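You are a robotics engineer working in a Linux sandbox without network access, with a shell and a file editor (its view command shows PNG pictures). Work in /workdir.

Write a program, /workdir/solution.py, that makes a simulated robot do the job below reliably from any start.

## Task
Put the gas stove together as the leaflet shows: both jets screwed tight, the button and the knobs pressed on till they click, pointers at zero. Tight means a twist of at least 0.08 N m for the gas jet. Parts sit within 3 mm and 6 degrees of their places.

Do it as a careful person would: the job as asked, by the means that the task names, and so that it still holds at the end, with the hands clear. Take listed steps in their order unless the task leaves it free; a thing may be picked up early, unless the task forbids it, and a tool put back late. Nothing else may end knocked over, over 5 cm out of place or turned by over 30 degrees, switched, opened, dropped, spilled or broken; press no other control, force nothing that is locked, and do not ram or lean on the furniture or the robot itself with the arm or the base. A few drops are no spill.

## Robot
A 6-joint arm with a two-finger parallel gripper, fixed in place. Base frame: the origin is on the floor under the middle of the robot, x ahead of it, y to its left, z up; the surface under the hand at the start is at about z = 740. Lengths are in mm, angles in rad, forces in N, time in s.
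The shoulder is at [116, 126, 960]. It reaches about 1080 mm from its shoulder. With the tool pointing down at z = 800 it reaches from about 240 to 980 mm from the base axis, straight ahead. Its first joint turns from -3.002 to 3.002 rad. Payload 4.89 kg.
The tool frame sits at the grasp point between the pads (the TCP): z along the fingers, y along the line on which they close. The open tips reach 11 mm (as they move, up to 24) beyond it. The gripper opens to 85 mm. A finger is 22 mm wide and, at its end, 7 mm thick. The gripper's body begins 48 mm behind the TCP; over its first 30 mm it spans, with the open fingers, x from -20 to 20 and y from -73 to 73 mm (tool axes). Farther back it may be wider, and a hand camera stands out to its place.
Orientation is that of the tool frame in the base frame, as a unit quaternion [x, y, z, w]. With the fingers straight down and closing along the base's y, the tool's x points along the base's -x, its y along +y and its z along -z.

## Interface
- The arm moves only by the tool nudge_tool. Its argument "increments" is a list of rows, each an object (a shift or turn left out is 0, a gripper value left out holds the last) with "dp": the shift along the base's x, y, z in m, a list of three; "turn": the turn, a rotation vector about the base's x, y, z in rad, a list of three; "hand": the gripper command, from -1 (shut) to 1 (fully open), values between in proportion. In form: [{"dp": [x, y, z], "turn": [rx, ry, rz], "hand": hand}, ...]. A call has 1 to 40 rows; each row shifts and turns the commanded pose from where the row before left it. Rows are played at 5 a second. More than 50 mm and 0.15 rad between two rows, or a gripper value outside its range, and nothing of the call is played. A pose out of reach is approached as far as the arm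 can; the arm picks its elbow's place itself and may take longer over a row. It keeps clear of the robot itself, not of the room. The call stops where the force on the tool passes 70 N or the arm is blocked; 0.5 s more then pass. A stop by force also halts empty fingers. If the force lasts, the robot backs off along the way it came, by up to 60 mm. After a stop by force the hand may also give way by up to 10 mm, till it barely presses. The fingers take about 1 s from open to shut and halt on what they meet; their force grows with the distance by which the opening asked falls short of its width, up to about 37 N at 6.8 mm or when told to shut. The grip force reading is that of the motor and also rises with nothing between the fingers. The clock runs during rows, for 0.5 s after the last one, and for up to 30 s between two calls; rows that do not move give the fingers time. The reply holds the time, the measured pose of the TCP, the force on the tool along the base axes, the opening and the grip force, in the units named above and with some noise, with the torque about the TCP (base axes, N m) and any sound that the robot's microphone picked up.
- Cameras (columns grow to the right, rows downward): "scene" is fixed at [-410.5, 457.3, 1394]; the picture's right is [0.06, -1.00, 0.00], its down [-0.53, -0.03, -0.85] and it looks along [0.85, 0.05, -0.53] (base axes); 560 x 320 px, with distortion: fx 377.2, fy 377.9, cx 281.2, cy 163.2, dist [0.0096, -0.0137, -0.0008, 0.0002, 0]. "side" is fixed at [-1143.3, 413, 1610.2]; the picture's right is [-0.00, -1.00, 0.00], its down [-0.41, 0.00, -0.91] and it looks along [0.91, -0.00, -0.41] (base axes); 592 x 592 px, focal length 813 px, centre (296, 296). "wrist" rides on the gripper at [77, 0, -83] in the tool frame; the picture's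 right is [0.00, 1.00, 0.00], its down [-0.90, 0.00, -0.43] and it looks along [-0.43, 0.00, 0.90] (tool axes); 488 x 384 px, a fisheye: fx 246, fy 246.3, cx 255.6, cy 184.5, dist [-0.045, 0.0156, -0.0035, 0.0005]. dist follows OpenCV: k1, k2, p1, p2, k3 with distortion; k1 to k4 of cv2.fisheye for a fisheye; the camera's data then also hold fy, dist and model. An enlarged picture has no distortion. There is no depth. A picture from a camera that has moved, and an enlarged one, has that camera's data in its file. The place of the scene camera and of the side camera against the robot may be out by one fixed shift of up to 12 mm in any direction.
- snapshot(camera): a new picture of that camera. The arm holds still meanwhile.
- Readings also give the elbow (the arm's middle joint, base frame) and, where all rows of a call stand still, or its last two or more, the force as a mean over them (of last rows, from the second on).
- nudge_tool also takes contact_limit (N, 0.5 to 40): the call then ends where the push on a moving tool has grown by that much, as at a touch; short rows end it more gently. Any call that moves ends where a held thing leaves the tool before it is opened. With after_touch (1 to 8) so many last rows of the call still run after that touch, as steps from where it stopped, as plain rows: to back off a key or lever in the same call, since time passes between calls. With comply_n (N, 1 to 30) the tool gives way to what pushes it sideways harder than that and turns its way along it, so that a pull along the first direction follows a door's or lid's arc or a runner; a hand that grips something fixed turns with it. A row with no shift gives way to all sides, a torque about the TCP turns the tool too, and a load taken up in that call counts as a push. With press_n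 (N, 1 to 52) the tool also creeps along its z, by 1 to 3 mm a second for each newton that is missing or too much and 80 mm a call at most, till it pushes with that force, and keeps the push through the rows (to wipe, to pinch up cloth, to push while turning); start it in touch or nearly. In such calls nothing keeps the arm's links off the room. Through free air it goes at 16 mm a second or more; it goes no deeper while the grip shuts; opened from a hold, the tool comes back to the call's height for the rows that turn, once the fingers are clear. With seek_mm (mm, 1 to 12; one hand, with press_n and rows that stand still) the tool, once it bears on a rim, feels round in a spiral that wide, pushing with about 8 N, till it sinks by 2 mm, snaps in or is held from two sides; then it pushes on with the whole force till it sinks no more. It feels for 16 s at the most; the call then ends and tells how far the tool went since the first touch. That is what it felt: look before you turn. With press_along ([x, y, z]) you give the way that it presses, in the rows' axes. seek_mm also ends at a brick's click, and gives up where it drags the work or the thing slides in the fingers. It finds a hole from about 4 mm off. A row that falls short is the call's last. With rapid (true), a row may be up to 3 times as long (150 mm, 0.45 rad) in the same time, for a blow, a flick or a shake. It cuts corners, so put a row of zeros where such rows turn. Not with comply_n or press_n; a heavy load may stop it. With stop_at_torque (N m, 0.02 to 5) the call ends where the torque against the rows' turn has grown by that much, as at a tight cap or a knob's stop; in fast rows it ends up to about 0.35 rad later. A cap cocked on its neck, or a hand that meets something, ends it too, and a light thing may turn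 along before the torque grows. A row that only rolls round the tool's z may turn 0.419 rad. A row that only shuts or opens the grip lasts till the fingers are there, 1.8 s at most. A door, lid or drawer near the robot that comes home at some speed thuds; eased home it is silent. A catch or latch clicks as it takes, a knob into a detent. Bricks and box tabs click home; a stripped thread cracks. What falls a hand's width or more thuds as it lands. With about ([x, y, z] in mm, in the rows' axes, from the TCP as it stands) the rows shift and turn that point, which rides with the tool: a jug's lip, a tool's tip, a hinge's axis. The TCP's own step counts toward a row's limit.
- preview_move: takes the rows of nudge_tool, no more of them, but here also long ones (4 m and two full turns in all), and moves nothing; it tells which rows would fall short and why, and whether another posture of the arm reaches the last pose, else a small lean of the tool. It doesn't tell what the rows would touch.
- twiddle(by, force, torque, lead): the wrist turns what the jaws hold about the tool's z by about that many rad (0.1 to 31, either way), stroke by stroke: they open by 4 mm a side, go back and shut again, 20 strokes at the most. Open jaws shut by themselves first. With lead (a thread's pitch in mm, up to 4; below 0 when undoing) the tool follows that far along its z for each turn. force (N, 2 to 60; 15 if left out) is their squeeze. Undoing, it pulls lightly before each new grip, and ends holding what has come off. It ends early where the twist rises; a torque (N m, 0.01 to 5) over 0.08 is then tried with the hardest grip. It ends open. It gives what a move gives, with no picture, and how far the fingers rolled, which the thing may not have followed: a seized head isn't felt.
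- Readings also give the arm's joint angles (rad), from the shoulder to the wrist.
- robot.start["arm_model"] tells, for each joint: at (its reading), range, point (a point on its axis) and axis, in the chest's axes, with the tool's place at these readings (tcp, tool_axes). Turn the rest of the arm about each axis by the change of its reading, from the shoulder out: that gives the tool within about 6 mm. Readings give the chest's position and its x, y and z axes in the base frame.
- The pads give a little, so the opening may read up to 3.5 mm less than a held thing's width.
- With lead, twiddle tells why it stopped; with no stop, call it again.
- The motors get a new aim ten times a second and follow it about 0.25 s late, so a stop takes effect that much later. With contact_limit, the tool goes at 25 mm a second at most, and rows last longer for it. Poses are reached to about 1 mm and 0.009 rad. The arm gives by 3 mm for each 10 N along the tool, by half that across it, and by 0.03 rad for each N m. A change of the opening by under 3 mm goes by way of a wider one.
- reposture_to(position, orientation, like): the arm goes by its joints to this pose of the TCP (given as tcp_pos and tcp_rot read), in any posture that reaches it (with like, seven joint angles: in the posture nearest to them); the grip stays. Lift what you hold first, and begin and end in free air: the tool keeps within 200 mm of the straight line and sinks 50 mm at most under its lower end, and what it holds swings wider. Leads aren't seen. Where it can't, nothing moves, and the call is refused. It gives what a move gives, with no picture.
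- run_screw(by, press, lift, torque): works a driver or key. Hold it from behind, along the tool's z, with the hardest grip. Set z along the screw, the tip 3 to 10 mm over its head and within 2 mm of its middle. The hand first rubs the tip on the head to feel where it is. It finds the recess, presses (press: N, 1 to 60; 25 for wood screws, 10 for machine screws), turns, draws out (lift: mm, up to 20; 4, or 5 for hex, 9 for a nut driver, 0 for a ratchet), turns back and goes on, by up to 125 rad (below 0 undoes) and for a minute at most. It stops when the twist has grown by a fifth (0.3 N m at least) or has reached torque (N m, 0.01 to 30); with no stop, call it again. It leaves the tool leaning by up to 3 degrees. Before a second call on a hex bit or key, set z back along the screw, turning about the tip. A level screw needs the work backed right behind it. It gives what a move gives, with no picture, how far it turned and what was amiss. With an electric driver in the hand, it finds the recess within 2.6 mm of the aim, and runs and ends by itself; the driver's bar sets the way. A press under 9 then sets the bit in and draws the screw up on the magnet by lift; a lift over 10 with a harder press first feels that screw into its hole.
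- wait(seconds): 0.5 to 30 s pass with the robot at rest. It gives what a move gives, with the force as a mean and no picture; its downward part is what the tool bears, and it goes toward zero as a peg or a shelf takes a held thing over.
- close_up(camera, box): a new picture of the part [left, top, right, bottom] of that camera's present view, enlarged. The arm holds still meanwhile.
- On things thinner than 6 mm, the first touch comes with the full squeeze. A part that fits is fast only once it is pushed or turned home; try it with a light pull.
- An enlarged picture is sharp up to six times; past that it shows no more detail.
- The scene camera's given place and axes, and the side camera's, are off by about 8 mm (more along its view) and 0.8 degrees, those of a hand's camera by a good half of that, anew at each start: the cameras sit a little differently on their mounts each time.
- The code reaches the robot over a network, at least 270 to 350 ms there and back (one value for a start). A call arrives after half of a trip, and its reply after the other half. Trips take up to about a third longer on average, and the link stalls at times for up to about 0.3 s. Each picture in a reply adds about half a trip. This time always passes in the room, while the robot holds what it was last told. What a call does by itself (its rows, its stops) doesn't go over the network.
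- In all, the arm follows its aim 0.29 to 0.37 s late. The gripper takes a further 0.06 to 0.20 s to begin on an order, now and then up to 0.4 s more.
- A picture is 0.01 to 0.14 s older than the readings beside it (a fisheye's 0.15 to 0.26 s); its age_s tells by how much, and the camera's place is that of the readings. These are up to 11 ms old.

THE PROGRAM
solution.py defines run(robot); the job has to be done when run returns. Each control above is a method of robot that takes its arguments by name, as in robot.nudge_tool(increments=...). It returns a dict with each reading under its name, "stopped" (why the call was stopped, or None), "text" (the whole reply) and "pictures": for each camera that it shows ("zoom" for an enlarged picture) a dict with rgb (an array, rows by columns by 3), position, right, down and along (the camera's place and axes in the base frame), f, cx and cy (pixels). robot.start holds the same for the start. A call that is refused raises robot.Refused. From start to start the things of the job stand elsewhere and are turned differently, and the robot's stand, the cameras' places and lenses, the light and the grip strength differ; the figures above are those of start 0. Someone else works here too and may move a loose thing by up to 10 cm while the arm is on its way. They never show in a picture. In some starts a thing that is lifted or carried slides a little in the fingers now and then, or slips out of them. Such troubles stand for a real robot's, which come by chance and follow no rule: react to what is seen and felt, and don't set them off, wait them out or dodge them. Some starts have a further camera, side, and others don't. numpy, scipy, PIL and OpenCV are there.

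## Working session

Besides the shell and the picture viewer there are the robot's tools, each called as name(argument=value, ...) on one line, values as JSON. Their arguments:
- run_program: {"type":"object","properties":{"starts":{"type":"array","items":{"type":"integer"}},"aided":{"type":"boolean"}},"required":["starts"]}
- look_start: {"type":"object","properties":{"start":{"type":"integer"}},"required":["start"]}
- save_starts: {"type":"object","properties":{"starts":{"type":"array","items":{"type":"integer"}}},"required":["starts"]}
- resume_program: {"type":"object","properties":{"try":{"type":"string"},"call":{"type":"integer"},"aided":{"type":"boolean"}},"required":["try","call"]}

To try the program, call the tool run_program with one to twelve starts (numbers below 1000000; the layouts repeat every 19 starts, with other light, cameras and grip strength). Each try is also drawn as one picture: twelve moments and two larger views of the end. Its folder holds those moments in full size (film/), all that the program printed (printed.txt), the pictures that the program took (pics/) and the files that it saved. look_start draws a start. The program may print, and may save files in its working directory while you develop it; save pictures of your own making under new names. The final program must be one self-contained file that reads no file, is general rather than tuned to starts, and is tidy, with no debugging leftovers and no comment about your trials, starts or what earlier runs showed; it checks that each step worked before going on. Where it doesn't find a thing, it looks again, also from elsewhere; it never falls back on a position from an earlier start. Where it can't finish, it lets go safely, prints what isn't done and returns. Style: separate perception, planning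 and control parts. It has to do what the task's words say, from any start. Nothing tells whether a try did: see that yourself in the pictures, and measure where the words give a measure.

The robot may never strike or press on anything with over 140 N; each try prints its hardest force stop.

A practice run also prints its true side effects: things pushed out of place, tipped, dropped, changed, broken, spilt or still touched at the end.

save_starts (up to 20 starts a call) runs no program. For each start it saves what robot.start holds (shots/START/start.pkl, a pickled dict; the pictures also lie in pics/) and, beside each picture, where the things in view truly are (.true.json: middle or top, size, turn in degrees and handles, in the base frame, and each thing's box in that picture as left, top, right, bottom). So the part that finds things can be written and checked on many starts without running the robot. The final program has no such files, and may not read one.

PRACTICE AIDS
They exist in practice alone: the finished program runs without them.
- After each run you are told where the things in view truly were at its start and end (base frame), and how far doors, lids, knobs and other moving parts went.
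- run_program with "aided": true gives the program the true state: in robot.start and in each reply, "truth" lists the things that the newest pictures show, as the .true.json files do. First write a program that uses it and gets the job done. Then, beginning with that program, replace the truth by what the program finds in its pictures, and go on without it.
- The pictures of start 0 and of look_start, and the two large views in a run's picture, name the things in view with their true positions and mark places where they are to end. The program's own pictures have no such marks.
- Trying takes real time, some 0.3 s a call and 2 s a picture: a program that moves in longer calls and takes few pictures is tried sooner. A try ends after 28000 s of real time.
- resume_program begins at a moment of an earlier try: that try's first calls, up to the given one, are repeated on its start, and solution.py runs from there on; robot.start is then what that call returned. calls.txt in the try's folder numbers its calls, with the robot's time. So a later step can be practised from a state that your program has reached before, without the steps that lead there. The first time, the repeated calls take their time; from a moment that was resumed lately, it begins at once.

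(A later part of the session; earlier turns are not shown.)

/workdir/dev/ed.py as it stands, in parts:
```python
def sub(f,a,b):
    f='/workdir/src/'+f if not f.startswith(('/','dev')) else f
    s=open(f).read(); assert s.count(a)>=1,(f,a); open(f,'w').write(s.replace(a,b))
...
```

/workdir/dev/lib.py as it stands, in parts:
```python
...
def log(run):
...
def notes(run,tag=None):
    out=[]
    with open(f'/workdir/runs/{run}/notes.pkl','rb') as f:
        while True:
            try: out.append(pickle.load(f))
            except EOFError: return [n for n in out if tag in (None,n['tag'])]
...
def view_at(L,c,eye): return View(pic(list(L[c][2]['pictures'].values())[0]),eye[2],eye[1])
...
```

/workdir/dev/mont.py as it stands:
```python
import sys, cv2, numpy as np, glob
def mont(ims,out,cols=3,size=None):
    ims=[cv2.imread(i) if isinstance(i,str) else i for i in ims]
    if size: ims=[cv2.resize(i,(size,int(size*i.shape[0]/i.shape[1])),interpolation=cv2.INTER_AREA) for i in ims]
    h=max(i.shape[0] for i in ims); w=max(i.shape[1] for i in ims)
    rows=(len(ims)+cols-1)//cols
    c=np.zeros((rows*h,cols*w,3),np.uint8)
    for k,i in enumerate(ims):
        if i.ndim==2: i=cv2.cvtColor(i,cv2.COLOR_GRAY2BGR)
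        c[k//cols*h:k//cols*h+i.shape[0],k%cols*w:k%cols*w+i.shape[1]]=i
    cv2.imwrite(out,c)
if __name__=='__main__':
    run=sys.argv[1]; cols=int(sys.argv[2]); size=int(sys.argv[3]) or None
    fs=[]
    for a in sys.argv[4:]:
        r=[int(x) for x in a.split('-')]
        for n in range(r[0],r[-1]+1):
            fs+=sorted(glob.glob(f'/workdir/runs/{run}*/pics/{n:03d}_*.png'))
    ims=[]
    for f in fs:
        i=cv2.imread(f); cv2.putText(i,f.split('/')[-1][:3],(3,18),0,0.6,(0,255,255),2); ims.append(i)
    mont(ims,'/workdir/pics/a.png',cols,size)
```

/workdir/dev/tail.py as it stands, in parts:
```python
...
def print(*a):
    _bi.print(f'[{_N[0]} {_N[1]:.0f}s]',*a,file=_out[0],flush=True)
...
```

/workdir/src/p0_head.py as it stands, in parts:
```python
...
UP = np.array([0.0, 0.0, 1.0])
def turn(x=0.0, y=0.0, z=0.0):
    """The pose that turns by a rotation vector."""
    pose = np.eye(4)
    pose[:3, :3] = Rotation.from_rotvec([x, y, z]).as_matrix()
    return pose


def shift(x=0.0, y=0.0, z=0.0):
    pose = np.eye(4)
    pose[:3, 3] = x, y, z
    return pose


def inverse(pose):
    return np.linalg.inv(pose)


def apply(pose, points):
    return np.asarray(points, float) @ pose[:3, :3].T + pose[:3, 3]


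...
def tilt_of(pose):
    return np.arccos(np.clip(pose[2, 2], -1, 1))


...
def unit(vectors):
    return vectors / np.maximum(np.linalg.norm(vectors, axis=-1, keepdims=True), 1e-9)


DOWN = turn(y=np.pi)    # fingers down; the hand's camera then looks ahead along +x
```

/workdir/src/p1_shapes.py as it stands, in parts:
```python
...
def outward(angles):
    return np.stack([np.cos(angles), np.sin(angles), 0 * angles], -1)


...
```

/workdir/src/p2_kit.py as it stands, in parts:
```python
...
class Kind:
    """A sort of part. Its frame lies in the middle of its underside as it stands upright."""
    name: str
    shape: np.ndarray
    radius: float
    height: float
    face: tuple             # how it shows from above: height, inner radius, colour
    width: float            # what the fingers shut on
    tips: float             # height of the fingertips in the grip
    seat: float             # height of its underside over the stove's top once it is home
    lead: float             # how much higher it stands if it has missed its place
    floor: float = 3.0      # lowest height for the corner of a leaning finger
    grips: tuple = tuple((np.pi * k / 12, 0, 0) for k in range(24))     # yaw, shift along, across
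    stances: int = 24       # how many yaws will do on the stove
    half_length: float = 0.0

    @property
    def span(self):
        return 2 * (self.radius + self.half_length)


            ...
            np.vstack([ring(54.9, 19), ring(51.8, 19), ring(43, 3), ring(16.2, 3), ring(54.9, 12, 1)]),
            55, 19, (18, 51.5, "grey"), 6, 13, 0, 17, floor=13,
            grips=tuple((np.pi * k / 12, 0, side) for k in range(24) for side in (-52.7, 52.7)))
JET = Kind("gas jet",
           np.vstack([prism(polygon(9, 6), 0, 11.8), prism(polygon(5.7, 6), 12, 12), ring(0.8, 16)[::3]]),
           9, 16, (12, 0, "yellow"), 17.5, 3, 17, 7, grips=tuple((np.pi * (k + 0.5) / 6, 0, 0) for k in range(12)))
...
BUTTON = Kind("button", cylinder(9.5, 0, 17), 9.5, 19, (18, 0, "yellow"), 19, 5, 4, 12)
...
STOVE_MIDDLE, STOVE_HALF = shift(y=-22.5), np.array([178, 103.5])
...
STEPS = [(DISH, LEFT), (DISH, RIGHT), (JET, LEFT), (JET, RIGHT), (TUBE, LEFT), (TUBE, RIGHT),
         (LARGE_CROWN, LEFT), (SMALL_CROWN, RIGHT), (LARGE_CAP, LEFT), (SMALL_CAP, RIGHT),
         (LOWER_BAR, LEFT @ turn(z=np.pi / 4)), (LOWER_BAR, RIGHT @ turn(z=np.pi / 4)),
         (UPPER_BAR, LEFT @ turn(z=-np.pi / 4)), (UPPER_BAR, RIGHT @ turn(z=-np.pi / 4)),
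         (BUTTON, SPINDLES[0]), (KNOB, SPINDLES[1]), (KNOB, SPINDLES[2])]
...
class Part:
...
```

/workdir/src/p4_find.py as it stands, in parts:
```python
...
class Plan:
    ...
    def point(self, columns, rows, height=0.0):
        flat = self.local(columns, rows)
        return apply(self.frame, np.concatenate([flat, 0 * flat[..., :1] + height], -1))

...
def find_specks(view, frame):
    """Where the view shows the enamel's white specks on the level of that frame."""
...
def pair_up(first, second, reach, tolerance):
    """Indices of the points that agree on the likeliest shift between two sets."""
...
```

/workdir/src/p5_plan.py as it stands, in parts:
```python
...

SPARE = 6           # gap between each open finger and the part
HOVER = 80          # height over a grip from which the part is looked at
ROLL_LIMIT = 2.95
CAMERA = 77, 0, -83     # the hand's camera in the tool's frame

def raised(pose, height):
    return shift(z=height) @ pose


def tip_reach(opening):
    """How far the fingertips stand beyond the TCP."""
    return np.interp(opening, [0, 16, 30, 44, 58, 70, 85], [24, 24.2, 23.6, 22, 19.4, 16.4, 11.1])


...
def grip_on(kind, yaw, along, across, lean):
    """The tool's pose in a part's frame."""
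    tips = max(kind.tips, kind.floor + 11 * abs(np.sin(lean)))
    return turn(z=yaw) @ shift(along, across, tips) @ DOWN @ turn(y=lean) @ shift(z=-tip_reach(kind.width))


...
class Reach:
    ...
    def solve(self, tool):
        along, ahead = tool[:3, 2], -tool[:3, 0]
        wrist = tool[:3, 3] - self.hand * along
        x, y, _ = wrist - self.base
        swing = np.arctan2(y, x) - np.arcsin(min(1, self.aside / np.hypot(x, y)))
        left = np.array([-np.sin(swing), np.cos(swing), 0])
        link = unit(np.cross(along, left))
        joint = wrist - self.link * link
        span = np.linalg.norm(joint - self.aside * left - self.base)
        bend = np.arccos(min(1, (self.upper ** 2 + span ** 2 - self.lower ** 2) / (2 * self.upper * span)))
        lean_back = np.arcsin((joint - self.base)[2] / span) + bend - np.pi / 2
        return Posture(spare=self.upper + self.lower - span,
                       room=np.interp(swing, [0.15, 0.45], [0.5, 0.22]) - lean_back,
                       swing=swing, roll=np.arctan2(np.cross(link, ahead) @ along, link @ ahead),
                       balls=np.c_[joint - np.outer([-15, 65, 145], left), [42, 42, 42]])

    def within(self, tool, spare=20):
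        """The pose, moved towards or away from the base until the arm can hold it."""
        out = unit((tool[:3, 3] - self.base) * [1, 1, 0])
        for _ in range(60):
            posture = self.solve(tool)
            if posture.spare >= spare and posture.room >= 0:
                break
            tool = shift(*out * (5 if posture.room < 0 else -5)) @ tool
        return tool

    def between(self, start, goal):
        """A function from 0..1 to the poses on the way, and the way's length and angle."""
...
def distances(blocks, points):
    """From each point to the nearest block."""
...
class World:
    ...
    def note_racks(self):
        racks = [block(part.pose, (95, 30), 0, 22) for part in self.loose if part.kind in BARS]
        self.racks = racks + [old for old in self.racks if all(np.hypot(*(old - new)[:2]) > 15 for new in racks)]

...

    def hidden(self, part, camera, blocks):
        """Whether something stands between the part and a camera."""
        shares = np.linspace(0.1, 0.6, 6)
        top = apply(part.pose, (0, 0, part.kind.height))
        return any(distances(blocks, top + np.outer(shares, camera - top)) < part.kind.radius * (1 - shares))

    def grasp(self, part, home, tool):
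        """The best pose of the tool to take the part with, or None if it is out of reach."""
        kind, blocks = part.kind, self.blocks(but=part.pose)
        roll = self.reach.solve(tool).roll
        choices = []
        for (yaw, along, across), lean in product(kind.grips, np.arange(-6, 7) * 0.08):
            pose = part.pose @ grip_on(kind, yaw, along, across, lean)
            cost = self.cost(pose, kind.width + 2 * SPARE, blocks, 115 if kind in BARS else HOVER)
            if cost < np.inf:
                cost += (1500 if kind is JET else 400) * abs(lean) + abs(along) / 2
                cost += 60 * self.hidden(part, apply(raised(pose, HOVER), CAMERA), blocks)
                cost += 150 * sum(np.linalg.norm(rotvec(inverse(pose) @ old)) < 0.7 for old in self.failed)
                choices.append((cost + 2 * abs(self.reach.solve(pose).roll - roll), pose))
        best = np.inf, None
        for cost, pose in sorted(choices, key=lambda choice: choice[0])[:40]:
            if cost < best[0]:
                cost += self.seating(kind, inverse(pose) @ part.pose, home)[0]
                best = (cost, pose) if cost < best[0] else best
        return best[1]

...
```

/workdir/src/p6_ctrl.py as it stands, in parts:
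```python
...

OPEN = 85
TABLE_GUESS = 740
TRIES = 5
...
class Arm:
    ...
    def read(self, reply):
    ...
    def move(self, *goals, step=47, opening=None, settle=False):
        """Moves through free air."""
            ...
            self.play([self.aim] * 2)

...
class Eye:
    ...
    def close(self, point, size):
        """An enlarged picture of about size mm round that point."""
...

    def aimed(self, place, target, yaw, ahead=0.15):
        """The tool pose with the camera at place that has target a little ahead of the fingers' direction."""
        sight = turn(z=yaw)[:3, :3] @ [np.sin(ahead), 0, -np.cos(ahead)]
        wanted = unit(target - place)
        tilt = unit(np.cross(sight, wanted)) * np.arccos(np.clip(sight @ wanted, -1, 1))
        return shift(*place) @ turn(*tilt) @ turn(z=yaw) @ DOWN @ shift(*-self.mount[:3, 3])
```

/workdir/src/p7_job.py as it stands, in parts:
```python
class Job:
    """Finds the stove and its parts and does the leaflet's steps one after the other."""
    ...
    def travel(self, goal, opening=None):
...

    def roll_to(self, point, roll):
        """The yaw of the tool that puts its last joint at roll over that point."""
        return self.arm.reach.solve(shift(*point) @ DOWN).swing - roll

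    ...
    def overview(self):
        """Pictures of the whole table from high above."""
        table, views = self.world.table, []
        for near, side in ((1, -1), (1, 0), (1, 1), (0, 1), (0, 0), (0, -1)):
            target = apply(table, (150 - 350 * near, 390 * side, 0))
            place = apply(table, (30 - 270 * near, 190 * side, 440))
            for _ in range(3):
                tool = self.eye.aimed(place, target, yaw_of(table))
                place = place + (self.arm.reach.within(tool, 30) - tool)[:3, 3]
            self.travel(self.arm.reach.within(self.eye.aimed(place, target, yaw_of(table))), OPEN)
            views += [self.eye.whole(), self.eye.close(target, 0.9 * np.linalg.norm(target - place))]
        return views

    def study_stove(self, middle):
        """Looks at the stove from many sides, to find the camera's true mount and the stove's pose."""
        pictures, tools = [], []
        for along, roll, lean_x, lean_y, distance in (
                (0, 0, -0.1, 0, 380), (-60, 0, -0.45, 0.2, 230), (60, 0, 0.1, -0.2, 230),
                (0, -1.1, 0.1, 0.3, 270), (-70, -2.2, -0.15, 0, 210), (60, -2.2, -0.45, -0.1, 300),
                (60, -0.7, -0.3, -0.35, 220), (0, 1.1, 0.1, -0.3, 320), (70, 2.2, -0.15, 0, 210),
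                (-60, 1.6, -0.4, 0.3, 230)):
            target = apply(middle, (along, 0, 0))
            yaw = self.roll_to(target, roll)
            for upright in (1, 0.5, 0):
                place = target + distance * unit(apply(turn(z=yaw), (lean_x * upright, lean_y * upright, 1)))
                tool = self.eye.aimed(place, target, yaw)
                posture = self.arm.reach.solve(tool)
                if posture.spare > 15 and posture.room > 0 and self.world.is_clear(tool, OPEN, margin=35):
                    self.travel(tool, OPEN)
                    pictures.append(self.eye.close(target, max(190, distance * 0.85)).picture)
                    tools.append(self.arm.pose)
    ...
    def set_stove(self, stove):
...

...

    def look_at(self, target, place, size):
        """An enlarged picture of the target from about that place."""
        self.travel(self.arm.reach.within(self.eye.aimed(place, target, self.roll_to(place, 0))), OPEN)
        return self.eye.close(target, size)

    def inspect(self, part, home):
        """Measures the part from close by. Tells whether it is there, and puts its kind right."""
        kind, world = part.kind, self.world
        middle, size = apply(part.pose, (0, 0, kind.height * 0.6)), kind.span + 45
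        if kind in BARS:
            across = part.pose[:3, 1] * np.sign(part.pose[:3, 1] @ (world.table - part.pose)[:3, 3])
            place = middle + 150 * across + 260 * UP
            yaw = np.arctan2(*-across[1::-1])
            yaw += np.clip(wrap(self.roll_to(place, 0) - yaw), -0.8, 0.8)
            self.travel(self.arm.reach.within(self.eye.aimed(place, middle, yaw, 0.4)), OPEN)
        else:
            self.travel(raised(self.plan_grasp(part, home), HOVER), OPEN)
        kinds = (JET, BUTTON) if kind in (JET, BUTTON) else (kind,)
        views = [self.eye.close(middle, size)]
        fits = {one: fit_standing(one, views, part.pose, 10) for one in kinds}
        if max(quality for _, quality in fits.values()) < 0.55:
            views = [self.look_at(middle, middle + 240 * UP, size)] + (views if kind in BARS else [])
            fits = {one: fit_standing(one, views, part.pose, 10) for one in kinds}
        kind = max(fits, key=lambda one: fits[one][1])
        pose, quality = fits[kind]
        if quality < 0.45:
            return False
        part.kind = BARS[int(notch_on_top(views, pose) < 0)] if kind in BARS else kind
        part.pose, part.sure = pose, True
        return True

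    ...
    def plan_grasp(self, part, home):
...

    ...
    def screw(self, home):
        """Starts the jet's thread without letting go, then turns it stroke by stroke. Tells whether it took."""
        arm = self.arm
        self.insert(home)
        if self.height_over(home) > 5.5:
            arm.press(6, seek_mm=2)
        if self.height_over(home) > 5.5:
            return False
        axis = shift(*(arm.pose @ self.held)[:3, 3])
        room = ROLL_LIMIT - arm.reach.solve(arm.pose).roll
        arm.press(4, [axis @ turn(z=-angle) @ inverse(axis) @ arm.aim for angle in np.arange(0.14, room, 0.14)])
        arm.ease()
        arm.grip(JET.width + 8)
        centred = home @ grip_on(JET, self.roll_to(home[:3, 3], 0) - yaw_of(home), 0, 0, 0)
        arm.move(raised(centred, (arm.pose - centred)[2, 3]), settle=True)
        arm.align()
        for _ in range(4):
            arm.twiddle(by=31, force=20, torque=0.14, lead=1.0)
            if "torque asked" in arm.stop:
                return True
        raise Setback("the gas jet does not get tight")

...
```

```bash
cd /workdir && cat dev/ev.py dev/calls.py dev/slide.py dev/pv.py dev/sh.sh; ls runs/016_start5 | head; ls runs/016_start5/film | head -20; df -h /workdir | tail -1
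```

```text
# ev.py RUN...: the unusual events of runs, each with the step that it belongs to
import sys,re
skip=re.compile(r"fit_|take ->|insert ->|take_stock|study_stove ->|== (recover|overview|mount|set_down)|\{'(contact_limit|press_n)|torque asked|-> True|has slipped out|ended early|does not go home")
for r in sys.argv[1:]:
    out=[]; m=''; last=None
    for l in open(f'/workdir/runs/{r}/out.txt'):
        l=re.sub(' +',' ',l.strip()); g=re.search(r'== mount ([a-z ]+) ',l)
        if g: m=g.group(1)
        if skip.search(l) and not re.search('thud|left the tool|blocked|limit at',l.replace('ended early: stopped','')[:200]) or 'ended early' in l: continue
        l=re.sub(r'nudge_tool.*stopped in row \d+: ','',l); l=re.sub(r'; the commanded[^|]*','',l); l=re.sub(r' \d+s\]',']',l)
        l=l.replace('the ','').replace(m,'~') if m else l
        out.append((f'<{m}> ' if m!=last else '')+l[:90]); last=m
    print('##',r,' '.join(out)[:900])
# calls.py RUN a b [name]: readings of calls a..b
exec(open('/workdir/dev/lib.py').read())
L=log(sys.argv[1])
for c in range(int(sys.argv[2]),int(sys.argv[3])+1):
    n,k,r=L[c]
    if 'tcp_pos' not in r: continue
    inc=k.get('increments',[{}]); t=''
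    if len(sys.argv)>4 and 'truth' in r:
        ts=[t for t in r['truth'] if sys.argv[4] in t['name']]
        if ts: t=min(ts,key=lambda t:np.linalg.norm(np.array(t['centre'])-r['tcp_pos'])); t=f"{[int(v) for v in t['centre']]} t{t['tilt']}"
    print(c,f"{r['time']:.1f}",len(inc),'h%.2f'%inc[0]['hand'] if 'hand' in inc[0] else '',' '.join(a[:5] for a in k if a not in('increments','press_along')),r['tcp_pos'],r['wrist_force'],'w',r['width'],r['finger_force'],(r['stopped'] or '')[11:45],r.get('heard',''),t)
# slide.py RUN...: true in-hand changes between grip and release (aided runs)
exec(open('/workdir/dev/lib.py').read())
def pose_of(r):
    p=shift(*r['tcp_pos']); p[:3,:3]=Rotation.from_quat(r['tcp_rot']).as_matrix(); return p
for run in sys.argv[1:]:
    L=log(run); ep=None; out=[]; n=0
    for c,(name,k,r) in enumerate(L):
        if 'tcp_pos' not in r or 'truth' not in r: continue
        hand=k.get('increments',[{}])[0].get('hand')
        T=pose_of(r)
        if hand==-1 and r['width']>2:
            t=min(r['truth'][1:],key=lambda t:np.linalg.norm(np.array(t['centre'])-T[:3,3]-[0,0,-40]))
            h=apply(inverse(T),t['centre'])
            if np.linalg.norm(h)<90: ep=dict(name=t['name'],h=h,t0=r['time'],last=0*h,c=c); n+=1
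            continue
        if ep is None: continue
        if hand is not None: ep=None; continue
        ts=[t for t in r['truth'] if t['name']==ep['name']]
        if not ts: continue
        t=min(ts,key=lambda t:np.linalg.norm(apply(inverse(T),t['centre'])-ep['h'])); d=apply(inverse(T),t['centre'])-ep['h']
        if r['width']<1.5:
            r2=[x[2] for x in L[c+1:c+4] if 'truth' in x[2]][-1]; t=min([t for t in r2['truth'] if t['name']==ep['name']] or [t],key=lambda u:np.linalg.norm(np.array(u['centre'])-t['centre']))
            out.append(f"  DROP {ep['name']} c{c} +{r['time']-ep['t0']:.1f}s tcp {T[:3,3].round()} -> {t['centre']} tilt {t['tilt']}"); ep=None; continue
        if np.linalg.norm(d-ep['last'])>(2.5 if 'dish' not in ep['name'] or ep['last'].any() else 99) :
            out.append(f"  slide {ep['name']} c{c} +{r['time']-ep['t0']:.1f}s d {d.round()} tilt {t['tilt']} {'PRESS' if 'press_n' in k else 'GUARD' if 'contact_limit' in k else ''}"); ep['last']=d
        elif 'dish' in ep['name'] and not ep['last'].any(): ep['last']=d+1e-6
    print(run,n,'grips'); print('\n'.join(out[:14]))
# pv.py cols size run:call,call ...  -> pics/a.png (pictures by call number)
exec(open('/workdir/dev/lib.py').read())
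ims=[]
for a in sys.argv[3:]:
    run,cs=a.split(':'); L=log(run)
    for c in cs.split(','):
        c=int(c)
        while not L[c][2].get('pictures'): c-=1
        p=list(L[c][2]['pictures'].values())[0]; im=cv2.imread(p['file']); im=(255*(im/255.)**.75).astype(np.uint8)
        cv2.putText(im,run[4:].replace('start','s')+':%d'%c,(3,22),0,0.8,(0,255,255),2); ims.append(im)
mont(ims,'/workdir/pics/a.png',int(sys.argv[1]),int(sys.argv[2]) or None)
#!/bin/sh
# sh.sh RUN from-pattern to-pattern
sed -e 's/stopped in row \([0-9]*\): the force on the tool.* |/T\1/' -e 's/stopped in row \([0-9]*\): it sank and bears.* |/SANK/' -e 's/nudge_tool//' -e 's/  */ /g' /workdir/runs/$1/out.txt | grep -v -e "\[\] (.*) 12 ->" -e take_stock | awk -v a="$2" -v b="$3" '$0~a{p=1} b!="" && $0~b{p=0} p' | cut -c1-${4:-150}
calls.txt
film
film.png
log.pkl
notes.pkl
out.txt
pics
printed.txt
solution.py
00_0s.png
01_41s.png
02_72s.png
03_138s.png
04_177s.png
05_305s.png
06_424s.png
07_596s.png
08_741s.png
09_1017s.png
10_1197s.png
11_1362s.png
/dev/vda        252G  2.9G   79G   4% /
```

View /workdir/runs/016_start5/film.png

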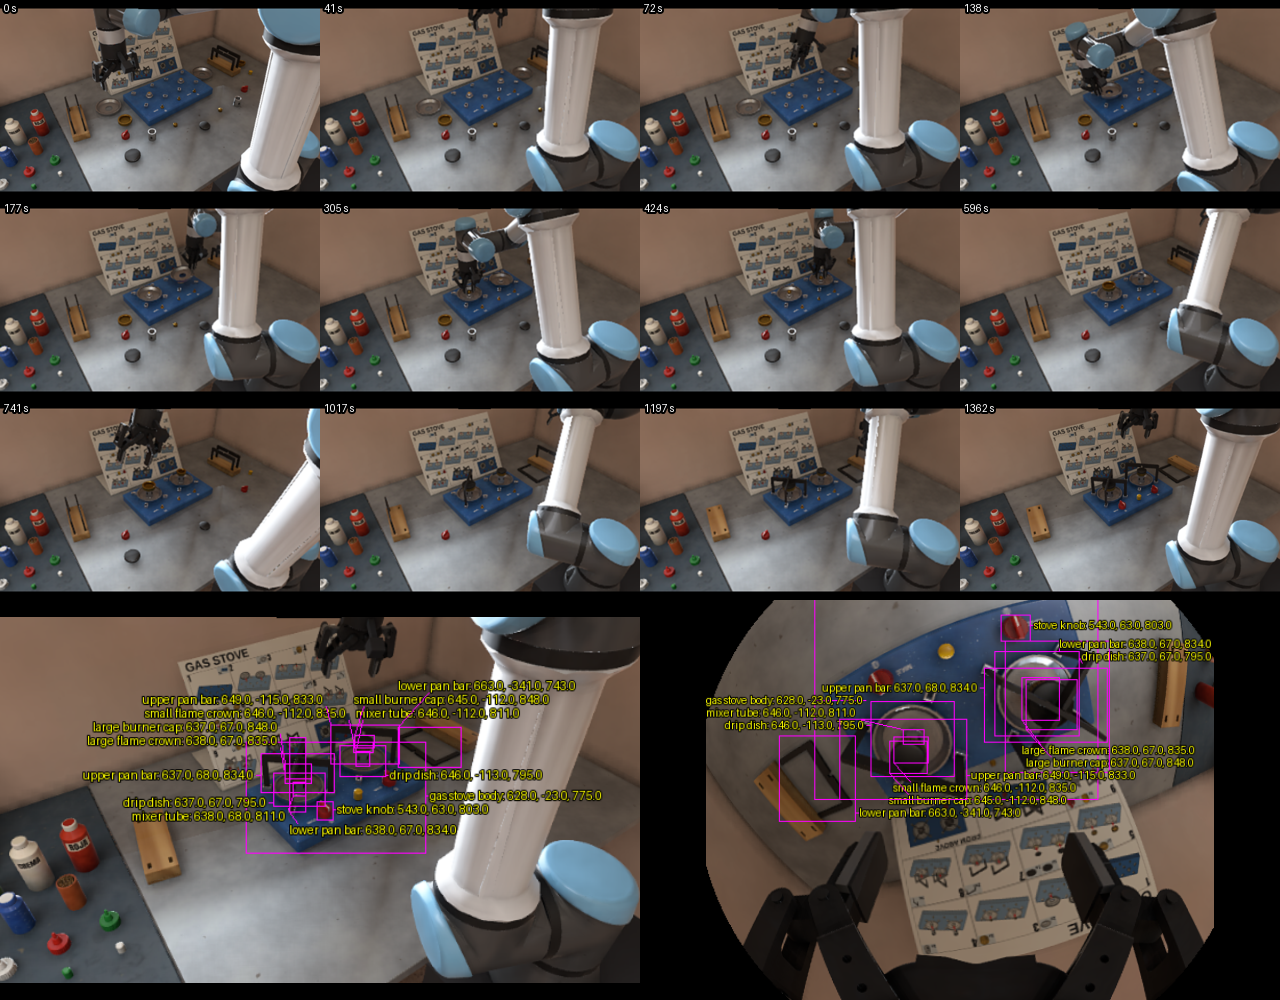

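```bash
cd /workdir && python3 dev/slide.py 016_start{2,4,5,6,7,10,14} 2>&1 | cut -c1-140; python3 - <<'E'
exec(open('/workdir/dev/lib.py').read())
L=log('016_start5'); 
for t in L[0][2]['truth'][:16]: print({k:v for k,v in t.items() if k!='box'})
E
```

```text
016_start2 18 grips
  DROP drip dish c54 +9.4s tcp [490. 495. 864.] -> [517.0, 445.0, 795.0] tilt 0
  slide drip dish c85 +28.6s d [-1.  1. 10.] tilt 6 PRESS
  slide drip dish c86 +31.8s d [-1.  4. 19.] tilt 3 
  slide drip dish c91 +41.3s d [ 0.  3. 16.] tilt 3 PRESS
  slide drip dish c92 +49.7s d [-1.  2. 13.] tilt 7 PRESS
  slide drip dish c93 +52.1s d [-2.  5. 19.] tilt 1 
  slide drip dish c117 +32.1s d [0. 1. 9.] tilt 8 PRESS
  slide drip dish c118 +35.4s d [-0.  4. 18.] tilt 2 
  slide drip dish c125 +54.3s d [-2.  1. 12.] tilt 8 PRESS
  DROP drip dish c126 +55.9s tcp [476. 484. 842.] -> [520.0, 443.0, 808.0] tilt 7
016_start4 23 grips
  slide drip dish c55 +6.9s d [-0. -6. 20.] tilt 22 
  slide drip dish c73 +6.3s d [-0.  7. 21.] tilt 24 
  slide drip dish c77 +12.8s d [ 0.  9. 22.] tilt 2 
  DROP drip dish c78 +16.8s tcp [802. 143. 827.] -> [802.0, 81.0, 823.0] tilt 40
  slide mixer tube c240 +34.3s d [ 0. -0. -3.] tilt 1 PRESS
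  slide lower pan bar c442 +21.2s d [-2. -1.  0.] tilt 3 PRESS
  DROP stove knob c639 +5.7s tcp [710. 261. 869.] -> [646.0, 352.0, 753.0] tilt 0
016_start5 18 grips
  DROP small flame crown c193 +4.8s tcp [ 637. -444.  895.] -> [636.0, -517.0, 752.0] tilt 0
  DROP large burner cap c254 +4.4s tcp [426. 271. 903.] -> [421.0, 274.0, 747.0] tilt 0
  DROP large burner cap c297 +3.0s tcp [420. 274. 795.] -> [420.0, 273.0, 747.0] tilt 0
  DROP lower pan bar c396 +4.6s tcp [ 668. -355.  935.] -> [663.0, -341.0, 743.0] tilt 90
016_start6 19 grips
  DROP large burner cap c243 +5.0s tcp [473. 342. 903.] -> [457.0, 368.0, 747.0] tilt 0
  DROP lower pan bar c345 +2.6s tcp [ 596. -398.  880.] -> [596.0, -398.0, 793.0] tilt 0
  slide upper pan bar c414 +9.0s d [-1.  1.  4.] tilt 2 
  slide upper pan bar c447 +9.0s d [-2.  0.  5.] tilt 3 
  slide upper pan bar c465 +43.2s d [-4. -0.  9.] tilt 5 
  slide upper pan bar c466 +45.4s d [-2.  1.  7.] tilt 3 
016_start7 16 grips
  slide gas jet c110 +13.2s d [1. 0. 3.] tilt 2 
  slide upper pan bar c267 +8.4s d [3. 0. 3.] tilt 4 
  slide upper pan bar c287 +47.4s d [1. 1. 1.] tilt 1 
  slide upper pan bar c319 +6.5s d [2. 1. 4.] tilt 3 
016_start10 16 grips
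  DROP small flame crown c192 +5.0s tcp [ 373. -352.  896.] -> [317.0, -417.0, 752.0] tilt 0
  slide upper pan bar c319 +8.2s d [2. 1. 4.] tilt 4 
  slide upper pan bar c335 +33.6s d [-0.  1.  2.] tilt 0 PRESS
016_start14 15 grips
  slide drip dish c49 +6.2s d [-0. -5. 19.] tilt 22 
  DROP drip dish c65 +5.8s tcp [ 614. -181.  871.] -> [677.0, -170.0, 795.0] tilt 0
{'name': 'gas stove body', 'centre': [629.0, -23.0, 775.0], 'size': [360.0, 227.0, 70.0], 'yaw': -87.0, 'tilt': 0, 'foot_top_z': [740.0, 810.0]}
{'name': 'drip dish', 'centre': [710.0, 235.0, 749.0], 'size': [110.0, 110.0, 19.0], 'yaw': -90.0, 'tilt': 0, 'foot_top_z': [740.0, 759.0]}
{'name': 'mixer tube', 'centre': [458.0, 166.0, 760.0], 'size': [30.0, 29.0, 40.0], 'yaw': -133.0, 'tilt': 0, 'foot_top_z': [740.0, 780.0]}
{'name': 'large flame crown', 'centre': [590.0, 215.0, 752.0], 'size': [58.0, 58.0, 24.0], 'yaw': -90.0, 'tilt': 0, 'foot_top_z': [740.0, 764.0]}
{'name': 'large burner cap', 'centre': [422.0, 271.0, 747.0], 'size': [58.0, 57.0, 14.0], 'yaw': -132.0, 'tilt': 0, 'foot_top_z': [740.0, 754.0]}
{'name': 'lower pan bar', 'centre': [686.0, 360.0, 793.0], 'size': [153.0, 6.0, 95.0], 'yaw': -9.0, 'tilt': 0, 'foot_top_z': [746.0, 841.0]}
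{'name': 'upper pan bar', 'centre': [692.0, 400.0, 793.0], 'size': [153.0, 6.0, 95.0], 'yaw': -9.0, 'tilt': 0, 'foot_top_z': [746.0, 841.0]}
{'name': 'drip dish', 'centre': [685.0, -282.0, 749.0], 'size': [110.0, 110.0, 19.0], 'yaw': -90.0, 'tilt': 0, 'foot_top_z': [740.0, 759.0]}
{'name': 'mixer tube', 'centre': [416.0, -253.0, 760.0], 'size': [30.0, 29.0, 40.0], 'yaw': 75.0, 'tilt': 0, 'foot_top_z': [740.0, 780.0]}
{'name': 'small flame crown', 'centre': [635.0, -518.0, 752.0], 'size': [44.0, 44.0, 24.0], 'yaw': -61.0, 'tilt': 0, 'foot_top_z': [740.0, 764.0]}
{'name': 'small burner cap', 'centre': [390.0, -42.0, 747.0], 'size': [44.0, 43.0, 14.0], 'yaw': 28.0, 'tilt': 0, 'foot_top_z': [740.0, 754.0]}
{'name': 'lower pan bar', 'centre': [672.0, -403.0, 793.0], 'size': [153.0, 6.0, 95.0], 'yaw': 5.0, 'tilt': 0, 'foot_top_z': [746.0, 841.0]}
{'name': 'upper pan bar', 'centre': [676.0, -443.0, 793.0], 'size': [153.0, 6.0, 95.0], 'yaw': 5.0, 'tilt': 0, 'foot_top_z': [746.0, 841.0]}
{'name': 'gas jet', 'centre': [462.0, 52.0, 748.0], 'size': [18.0, 18.0, 16.0], 'yaw': -3.0, 'tilt': 0, 'foot_top_z': [740.0, 756.0]}
{'name': 'stove knob', 'centre': [522.0, 249.0, 753.0], 'size': [32.0, 31.0, 26.0], 'yaw': -150.0, 'tilt': 0, 'foot_top_z': [740.0, 766.0]}
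{'name': 'gas jet', 'centre': [427.0, -164.0, 748.0], 'size': [18.0, 18.0, 16.0], 'yaw': 164.0, 'tilt': 0, 'foot_top_z': [740.0, 756.0]}
```

```bash
cd /workdir && grep -n "preview" dev/*.py | grep -v state | cut -c1-220 | head; grep -h -i "preview\|fall short\|falls short" runs/00*/printed.txt runs/01[01]*/printed.txt 2>/dev/null | cut -c1-330 | sort | uniq -c | sort -rn | head -6; cat dev/mkstate.py | cut -c1-260; grep -h "fit_seated" runs/016*/out.txt | sed 's/.*fit_seated \([a-z ]*\) (.*-> \[\(.*\)\].*/\1 \2/' | python3 -c "
import sys,collections,numpy as np
d=collections.defaultdict(list)
for l in sys.stdin:
    w=l.split(); d[' '.join(w[:-2])].append((float(w[-2]),float(w[-1])))
for k,v in d.items():
    v=np.array(v); print(k,len(v),'h',np.sort(v[:,0])[[0,1,len(v)//2,-2,-1]],'q',np.sort(v[:,1])[[0,1,2,len(v)//2]])
"
```

```text
dev/e1.py:17:    r=robot.preview_move(increments=[dict(dp=[0.5,0,0]),dict(turn=[0,0,3])]); print(r)
dev/e8.py:9:        r=robot.preview_move(increments=[dict(dp=list(U[:3,:3]@[x/1000,0,z/1000]))]+[dict(dp=list(d))]*12); print(z,x,r['text'][:400], r.get('would fall short'))
      1 {'stopped': None, 'text': 'would fall short: row 1, 2 (row 1: joint 3 at its end (1 is at the shoulder); short by 174.0 mm and 0.0 rad; no clear posture reaches the last pose from here)', 'would fall short': 'row 1, 2 (row 1: joint 3 at its end (1 is at the shoulder); short by 174.0 mm and 0.0 rad; no clear posture reaches the l
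      1 0 0 would fall short: row 2, 3, 4, 5, 6, 7, 8, 9, 10, 11, 12, 13 (row 2: the arm would meet the robot's body; short by 9.0 mm and 0.0 rad; another posture of the arm reaches the last pose) row 2, 3, 4, 5, 6, 7, 8, 9, 10, 11, 12, 13 (row 2: the arm would meet the robot's body; short by 9.0 mm and 0.0 rad; another posture of the a
      1 -100 0 would fall short: row 3, 4, 5, 6, 7, 8, 9, 10, 11, 12, 13 (row 3: the arm would meet the robot's body; short by 5.0 mm and 0.0 rad; another posture of the arm reaches the last pose) row 3, 4, 5, 6, 7, 8, 9, 10, 11, 12, 13 (row 3: the arm would meet the robot's body; short by 5.0 mm and 0.0 rad; another posture of the arm 
# mkstate.py runs... -> dev/state.py (practice only: skips the survey)
exec(open('/workdir/dev/t_sur.py').read().split("if __name__")[0])
import base64,zlib
S=[]
for run in sys.argv[1:]:
    f=f'/workdir/dev/cache_st_{run}.pkl'
    if not os.path.exists(f):
        j,views,P=survey(run); w=j.world
        w.leaflet=find_leaflet(views,w.table); w.rims=find_rims(views,w.table); j.take_stock(views)
        key=np.r_[j.robot.start['tcp_pos'],j.robot.start['pictures']['scene']['position']]
        pickle.dump(dict(run=run,key=key,eye=(j.eye.mount,j.eye.bias,j.eye.error),stove=w.stove,specks=j.specks.astype(np.float32),leaflet=w.leaflet,rims=w.rims,loose=[(p.kind.name,p.pose) for p in w.loose]),open(f,'wb'))
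    S.append(pickle.load(open(f,'rb')))
open('/workdir/dev/state.py','w').write('''

import base64,zlib,pickle
_S=pickle.loads(zlib.decompress(base64.b64decode(%r)))
KINDS={k.name:k for k,_ in STEPS}
def _prepare(j):
    key=np.r_[j.robot.start['tcp_pos'],j.robot.start['pictures']['scene']['position']]
    s=min(_S,key=lambda s:np.linalg.norm(s['key']-key)); assert np.linalg.norm(s['key']-key)<3
    j.start_no=int(s['run'].split('start')[1])
    j.eye.mount,j.eye.bias,j.eye.error=s['eye']; j.set_stove(s['stove']); j.specks=s['specks'].astype(float); w=j.world
    w.leaflet,w.rims=s['leaflet'],s['rims']; w.loose=[Part(KINDS[n],p) for n,p in s['loose']]
    w.note_racks()
Job.prepare=_prepare
'''%base64.b64encode(zlib.compress(pickle.dumps(S))))
drip dish 21 h [-0.8 -0.8 -0.2  1.   2.2] q [0.12 0.89 0.89 0.91]
gas jet 23 h [-1.7 -0.8  0.1  1.3  1.3] q [0.74 0.78 0.79 0.82]
mixer tube 22 h [-1.1 -1.1  0.4  1.3  1.3] q [0.79 0.79 0.81 0.85]
large flame crown 11 h [-2.  -1.4  1.3  1.6  1.9] q [0.74 0.76 0.76 0.81]
large burner cap 12 h [-2.  -2.   0.4  1.   2.2] q [0.51 0.54 0.7  0.81]
small burner cap 12 h [-2.  -2.   0.4  2.8  7.9] q [-0.05  0.34  0.63  0.77]
lower pan bar 22 h [-2.  -2.   1.6 14.5 14.8] q [0.04 0.15 0.16 0.63]
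upper pan bar 24 h [-2.  -2.   4.3 17.5 17.8] q [0.35 0.39 0.6  0.75]
button 12 h [-0.8 -0.5  0.4  0.7  0.7] q [0.94 0.94 0.94 0.96]
knob 24 h [-1.4 -1.1 -0.2  0.4  0.7] q [0.21 0.78 0.79 0.83]
small flame crown 11 h [-2.  -1.4 -0.2  0.7  1. ] q [-0.    0.78  0.8   0.83]
```

```bash
cd /workdir && python3 dev/pv.py 3 420 016_start5:401,403,405,407,409,411
```

```text
(no output)
```

View /workdir/pics/a.png

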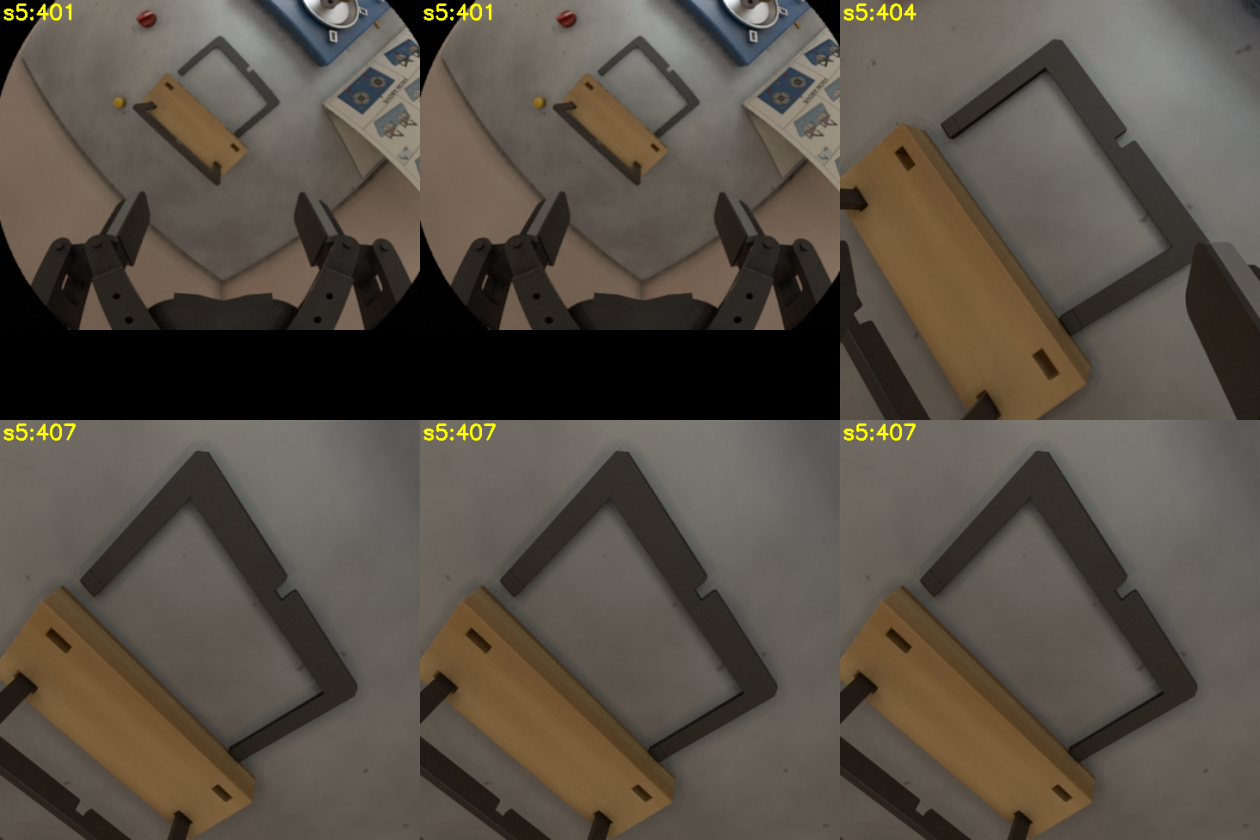

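```bash
cd /workdir && cat > dev/mkstate.py <<'E'
# mkstate.py starts... -> dev/state.py (practice only: skips the survey)
exec(open('/workdir/dev/lib.py').read())
import base64,zlib
S=[]
for st in sys.argv[1:]:
    f=sorted(glob.glob(f'/workdir/dev/cache_st_*_start{st}.pkl'))
    if f: S.append(pickle.load(open(f[-1],'rb'))); continue
    run=f'016_start{st}'; n=notes(run,'take_stock')[0]; r=log(run)[0][2]
    S.append(dict(run=run,key=np.r_[r['tcp_pos'],r['pictures']['scene']['position']],eye=n['eye'],stove=n['stove'],specks=n['specks'].astype(np.float32),leaflet=n['leaflet'],rims=n['rims'],loose=n['loose']))
open('/workdir/dev/state.py','w').write('''

import base64,zlib,pickle
_S=pickle.loads(zlib.decompress(base64.b64decode(%r)))
KINDS={k.name:k for k,_ in STEPS}
def _prepare(j):
    key=np.r_[j.robot.start['tcp_pos'],j.robot.start['pictures']['scene']['position']]
    s=min(_S,key=lambda s:np.linalg.norm(s['key']-key)); assert np.linalg.norm(s['key']-key)<3
    j.start_no=int(s['run'].split('start')[1])
    j.eye.mount,j.eye.bias,j.eye.error=s['eye']; j.set_stove(s['stove']); j.specks=s['specks'].astype(float); w=j.world
    w.leaflet,w.rims=s['leaflet'],s['rims']; w.loose=[Part(KINDS[n],p) for n,p in s['loose']]
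    w.note_racks()
    j.arm.move(raised(j.arm.aim,1060-j.arm.aim[2,3]),opening=OPEN,settle=True)
Job.prepare=_prepare
'''%base64.b64encode(zlib.compress(pickle.dumps(S))))
E
python3 dev/mkstate.py 0 1 2 3 4 5 6 7 8 9 10 11 12 13 14 15 16 17 && ls -la dev/state.py
cat > /tmp/e.py <<'E'
exec(open('/workdir/dev/ed.py').read())
# dish grip with a cant
sub('p2_kit.py','''    half_length: float = 0.0

''','''    half_length: float = 0.0
    cant: float = 0.0       # how far the fingers point inwards when they grip off the middle

''')
sub('p2_kit.py','''            55, 19, (18, 51.5, "grey"), 6, 13, 0, 17, floor=13,
            grips=tuple((np.pi * k / 12, 0, side) for k in range(24) for side in (-52.7, 52.7)))''',
'''            55, 19, (18, 51.5, "grey"), 5.5, 8.7, 0, 17, floor=8.7, cant=0.31,
            grips=tuple((np.pi * k / 12, 0, side) for k in range(24) for side in (-51.1, 51.1)))''')
sub('p5_plan.py','''    return turn(z=yaw) @ shift(along, across, tips) @ DOWN @ turn(y=lean) @ shift(z=-tip_reach(kind.width))''',
'''    return turn(z=yaw) @ shift(along, across, tips) @ turn(x=-kind.cant * np.sign(across)) \\
        @ DOWN @ turn(y=lean) @ shift(z=-tip_reach(kind.width))


def aimed(place, target, yaw, ahead=0.15):
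    """The tool's pose with the camera at place that has target a little ahead of the fingers' direction."""
    sight = turn(z=yaw)[:3, :3] @ [np.sin(ahead), 0, -np.cos(ahead)]
    wanted = unit(target - place)
    tilt = unit(np.cross(sight, wanted)) * np.arccos(np.clip(sight @ wanted, -1, 1))
    return shift(*place) @ turn(*tilt) @ turn(z=yaw) @ DOWN @ shift(*-CAMERA)''')
sub('p5_plan.py',"CAMERA = 77, 0, -83     # the hand's camera in the tool's frame","CAMERA = np.array([77, 0, -83])     # the hand's camera in the tool's frame")
sub('p5_plan.py','[42, 42, 42]','[52, 48, 57]')
between('p6_ctrl.py','''
    def aimed(''',None,'')
sub('p7_job.py','self.eye.aimed(','aimed(')
sub('p5_plan.py','''    def within(self, tool''','''    def yaw_for(self, point, roll):
        """The yaw of the tool that puts its last joint at roll over that point."""
        return self.solve(shift(*point) @ DOWN).swing - roll

    def within(self, tool''')
between('p7_job.py','    def roll_to(','    # ---','')
sub('p7_job.py','self.roll_to(home','arm.reach.yaw_for(home')
sub('p7_job.py','self.roll_to(','self.arm.reach.yaw_for(')
between('p5_plan.py','    def hidden(','    def grasp(','''    def hidden(self, point, radius, camera, blocks):
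        """Whether something stands between a camera and what lies within radius of the point."""
        shares = np.linspace(0.1, 0.6, 6)
        return any(distances(blocks, point + np.outer(shares, camera - point)) < radius * (1 - shares))

    def lookout(self, target, distance, towards, tool):
        """A pose of the tool from which the camera sees the target from about that direction."""
        blocks, roll = self.blocks(but=shift(*target)), self.reach.solve(tool).roll
        sides = [slope * outward(np.array(k * np.pi / 6)) + UP for slope in (0.3, 0.6, 0.9) for k in range(12)]
        choices = []
        for side, twist in product([towards, UP, *sides], np.arange(-2.4, 2.5, 0.8)):
            place = target + distance * unit(side)
            pose = aimed(place, target, self.reach.yaw_for(place, twist), 0.25)
            cost = self.cost(pose, OPEN, blocks, 0) + 200 * np.linalg.norm(unit(side) - unit(towards))
            cost += 60 * self.hidden(target, 8, place, blocks) + 30 * tilt_of(pose @ DOWN) + 4 * abs(twist - roll)
            choices.append((cost, pose))
        return self.reach.within(min(choices, key=lambda choice: choice[0])[1], 8)

''')
sub('p5_plan.py','self.hidden(part, apply(raised(pose, HOVER), CAMERA), blocks)','self.hidden(top, kind.radius, apply(raised(pose, HOVER), CAMERA), blocks)')
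sub('p5_plan.py','''        roll = self.reach.solve(tool).roll
        choices = []
        for (yaw''','''        roll, top = self.reach.solve(tool).roll, apply(part.pose, kind.height * UP)
        choices = []
        for (yaw''')
sub('p5_plan.py','SPARE = 6 ','OPEN = 85\nSPARE = 6 ')
sub('p6_ctrl.py','OPEN = 85\n','')
between('p7_job.py','    def look_at(','    def inspect','''    def look_at(self, target, size, towards=UP, distance=240):
        """An enlarged picture of the target from about that direction."""
        self.travel(self.world.lookout(target, distance, towards, self.arm.aim), OPEN)
        return self.eye.close(target, size)

''')
between('p7_job.py','            place = middle + 150 * across','        fits = {one','''            views = [self.look_at(middle, size, 0.6 * across + UP, 300)]
        else:
            self.travel(raised(self.plan_grasp(part, home), HOVER), OPEN)
            views = [self.eye.close(middle, size)]
        kinds = (JET, BUTTON) if kind in (JET, BUTTON) else (kind,)
''')
sub('p7_job.py','self.look_at(middle, middle + 240 * UP, size)','self.look_at(middle, size)')
E
python3 /tmp/e.py; sed -n '/def inspect/,/def find/p' src/p7_job.py
cat > dev/t_follow.py <<'E'
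exec(open('/workdir/dev/lib.py').read())
for run in sorted(os.listdir('/workdir/runs')):
    if not run.startswith('016'): continue
    L=log(run); n0=notes(run,'take_stock')[0]; eye=n0['eye']; out=[]
    for n in notes(run,'view_of_held'):
        c=n['call']-1
        if L[c][0]!='close_up': continue
        v=view_at(L,c,eye); seen=apply(inverse(n0['stove']),find_specks(v,n0['stove']@STOVE_MIDDLE))
        if len(seen)<3: out.append('0'); continue
        i,j=max((pair_up(apply(turn(z=y),seen),n0['specks'],10,0.8) for y in np.radians(np.arange(-2,2.1,.5))),key=lambda p:p.shape[1])
        i2,_=pair_up(seen+[31,17,0],n0['specks'],10,0.8)
        out.append(f'{len(i)}/{len(seen)}({len(i2)})')
    print(run,len(n0['specks']),' '.join(out))
E
python3 dev/t_follow.py
```

```text
-rw-r--r-- 1 agent agent 135845 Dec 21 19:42 dev/state.py
    def inspect(self, part, home):
        """Measures the part from close by. Tells whether it is there, and puts its kind right."""
        kind, world = part.kind, self.world
        middle, size = apply(part.pose, (0, 0, kind.height * 0.6)), kind.span + 45
        if kind in BARS:
            across = part.pose[:3, 1] * np.sign(part.pose[:3, 1] @ (world.table - part.pose)[:3, 3])
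            views = [self.look_at(middle, size, 0.6 * across + UP, 300)]
        else:
            self.travel(raised(self.plan_grasp(part, home), HOVER), OPEN)
            views = [self.eye.close(middle, size)]
        kinds = (JET, BUTTON) if kind in (JET, BUTTON) else (kind,)
        fits = {one: fit_standing(one, views, part.pose, 10) for one in kinds}
        if max(quality for _, quality in fits.values()) < 0.55:
            views = [self.look_at(middle, size)] + (views if kind in BARS else [])
            fits = {one: fit_standing(one, views, part.pose, 10) for one in kinds}
        kind = max(fits, key=lambda one: fits[one][1])
        pose, quality = fits[kind]
        if quality < 0.45:
            return False
        part.kind = BARS[int(notch_on_top(views, pose) < 0)] if kind in BARS else kind
        part.pose, part.sure = pose, True
        return True

    def find(self, kind, home):
016_start10 655 127/150(6) 66/103(4) 57/85(3) 53/80(2) 111/155(8) 108/133(5) 115/159(7) 114/147(7) 109/134(4) 99/121(8) 106/113(4) 134/169(8) 123/156(7) 101/111(6) 115/154(5) 51/90(5) 61/99(7) 49/90(6)
016_start11 566 101/104(4) 59/79(5) 69/85(3) 34/75(0) 101/123(5) 105/119(4) 93/118(5) 106/121(4) 101/133(4) 103/116(5) 90/112(5) 101/109(4) 125/139(7) 128/144(6) 124/136(5) 98/138(5) 44/93(6) 37/69(3) 51/100(4) 49/98(4) 27/51(2)
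016_start12 620 56/74(5) 99/104(6) 61/80(3) 36/62(1) 110/130(7) 104/122(5) 105/123(5) 100/122(5) 113/142(7) 95/113(4) 131/150(6) 115/133(4) 138/155(7) 96/131(4) 55/70(4) 48/65(4) 52/73(4)
016_start14 399 104/116(3) 54/56(3) 43/57(3) 84/96(3) 133/146(4) 87/104(5) 130/140(5) 90/103(5) 132/138(3) 84/101(6) 122/132(3) 95/106(3) 74/78(5) 44/64(3) 34/42(3) 45/67(3)
016_start15 481 97/100(4) 89/96(3) 58/82(2) 28/76(0) 80/94(3) 94/99(3) 84/98(4) 90/94(3) 83/96(4) 95/103(3) 62/79(5) 85/87(3) 96/107(4) 69/93(3) 44/63(3) 41/57(3) 46/62(2)
016_start2 478 46/66(4) 44/75(4) 80/108(4) 42/85(5) 76/103(5) 51/67(2) 78/104(3) 98/116(5) 94/112(4) 92/107(4) 104/116(4) 99/114(4) 101/116(5) 143/181(5) 68/100(6) 140/181(5) 99/116(4) 136/167(5) 81/101(4) 134/146(4) 87/99(4) 87/97(3) 116/162(4) 51/74(4) 47/58(3) 51/72(3)
016_start4 500 114/124(4) 100/106(5) 64/87(3) 18/62(1) 18/64(1) 20/68(1) 19/55(1) 21/55(1) 23/65(1) 105/117(5) 105/123(5) 103/125(5) 107/126(5) 105/124(5) 102/120(5) 101/120(4) 105/117(4) 105/127(4) 108/122(4) 110/127(5) 72/84(4) 117/128(5) 123/129(4) 119/126(7) 122/131(5) 121/126(3) 124/130(4) 128/147(4) 129/144(3) 129/147(4) 88/108(3) 45/61(3) 40/52(4) 47/72(4)
016_start5 536 47/68(3) 50/64(3) 60/74(3) 35/66(2) 89/116(4) 90/91(4) 88/113(5) 93/103(4) 91/118(5) 94/99(4) 98/116(6) 116/128(4) 100/145(4) 50/71(3) 41/60(3) 44/75(3)
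016_start6 545 108/112(3) 96/106(4) 71/93(3) 35/78(1) 94/111(4) 100/117(6) 90/106(6) 102/117(5) 94/111(5) 108/119(5) 92/112(6) 89/111(4) 118/133(7) 78/91(6) 81/91(5) 79/84(5) 83/89(4) 77/89(4) 88/119(2) 45/68(4) 40/63(3) 64/66(3)
016_start7 777 104/117(6) 68/87(5) 63/82(4) 53/74(2) 86/115(7) 111/136(5) 115/136(6) 101/131(6) 120/148(5) 104/136(6) 119/130(5) 135/161(6) 128/155(6) 129/163(6) 82/124(4) 82/118(5) 82/123(4) 48/64(4) 42/52(3) 54/75(3)
016_start8 526 109/119(5) 54/61(3) 72/89(3) 33/75(1) 77/94(4) 98/119(4) 79/101(5) 96/114(4) 88/110(5) 95/116(4) 114/144(6) 112/131(4) 53/58(3) 97/147(4) 46/65(4) 38/52(3) 48/69(5)
016_start9 633 91/96(6) 84/97(6) 47/55(3) 35/42(2) 99/115(7) 111/124(6) 100/118(6) 110/123(5) 107/129(6) 116/132(5) 110/140(7) 122/138(5) 134/144(6) 113/130(6) 58/75(4) 44/56(4) 63/70(4)
```

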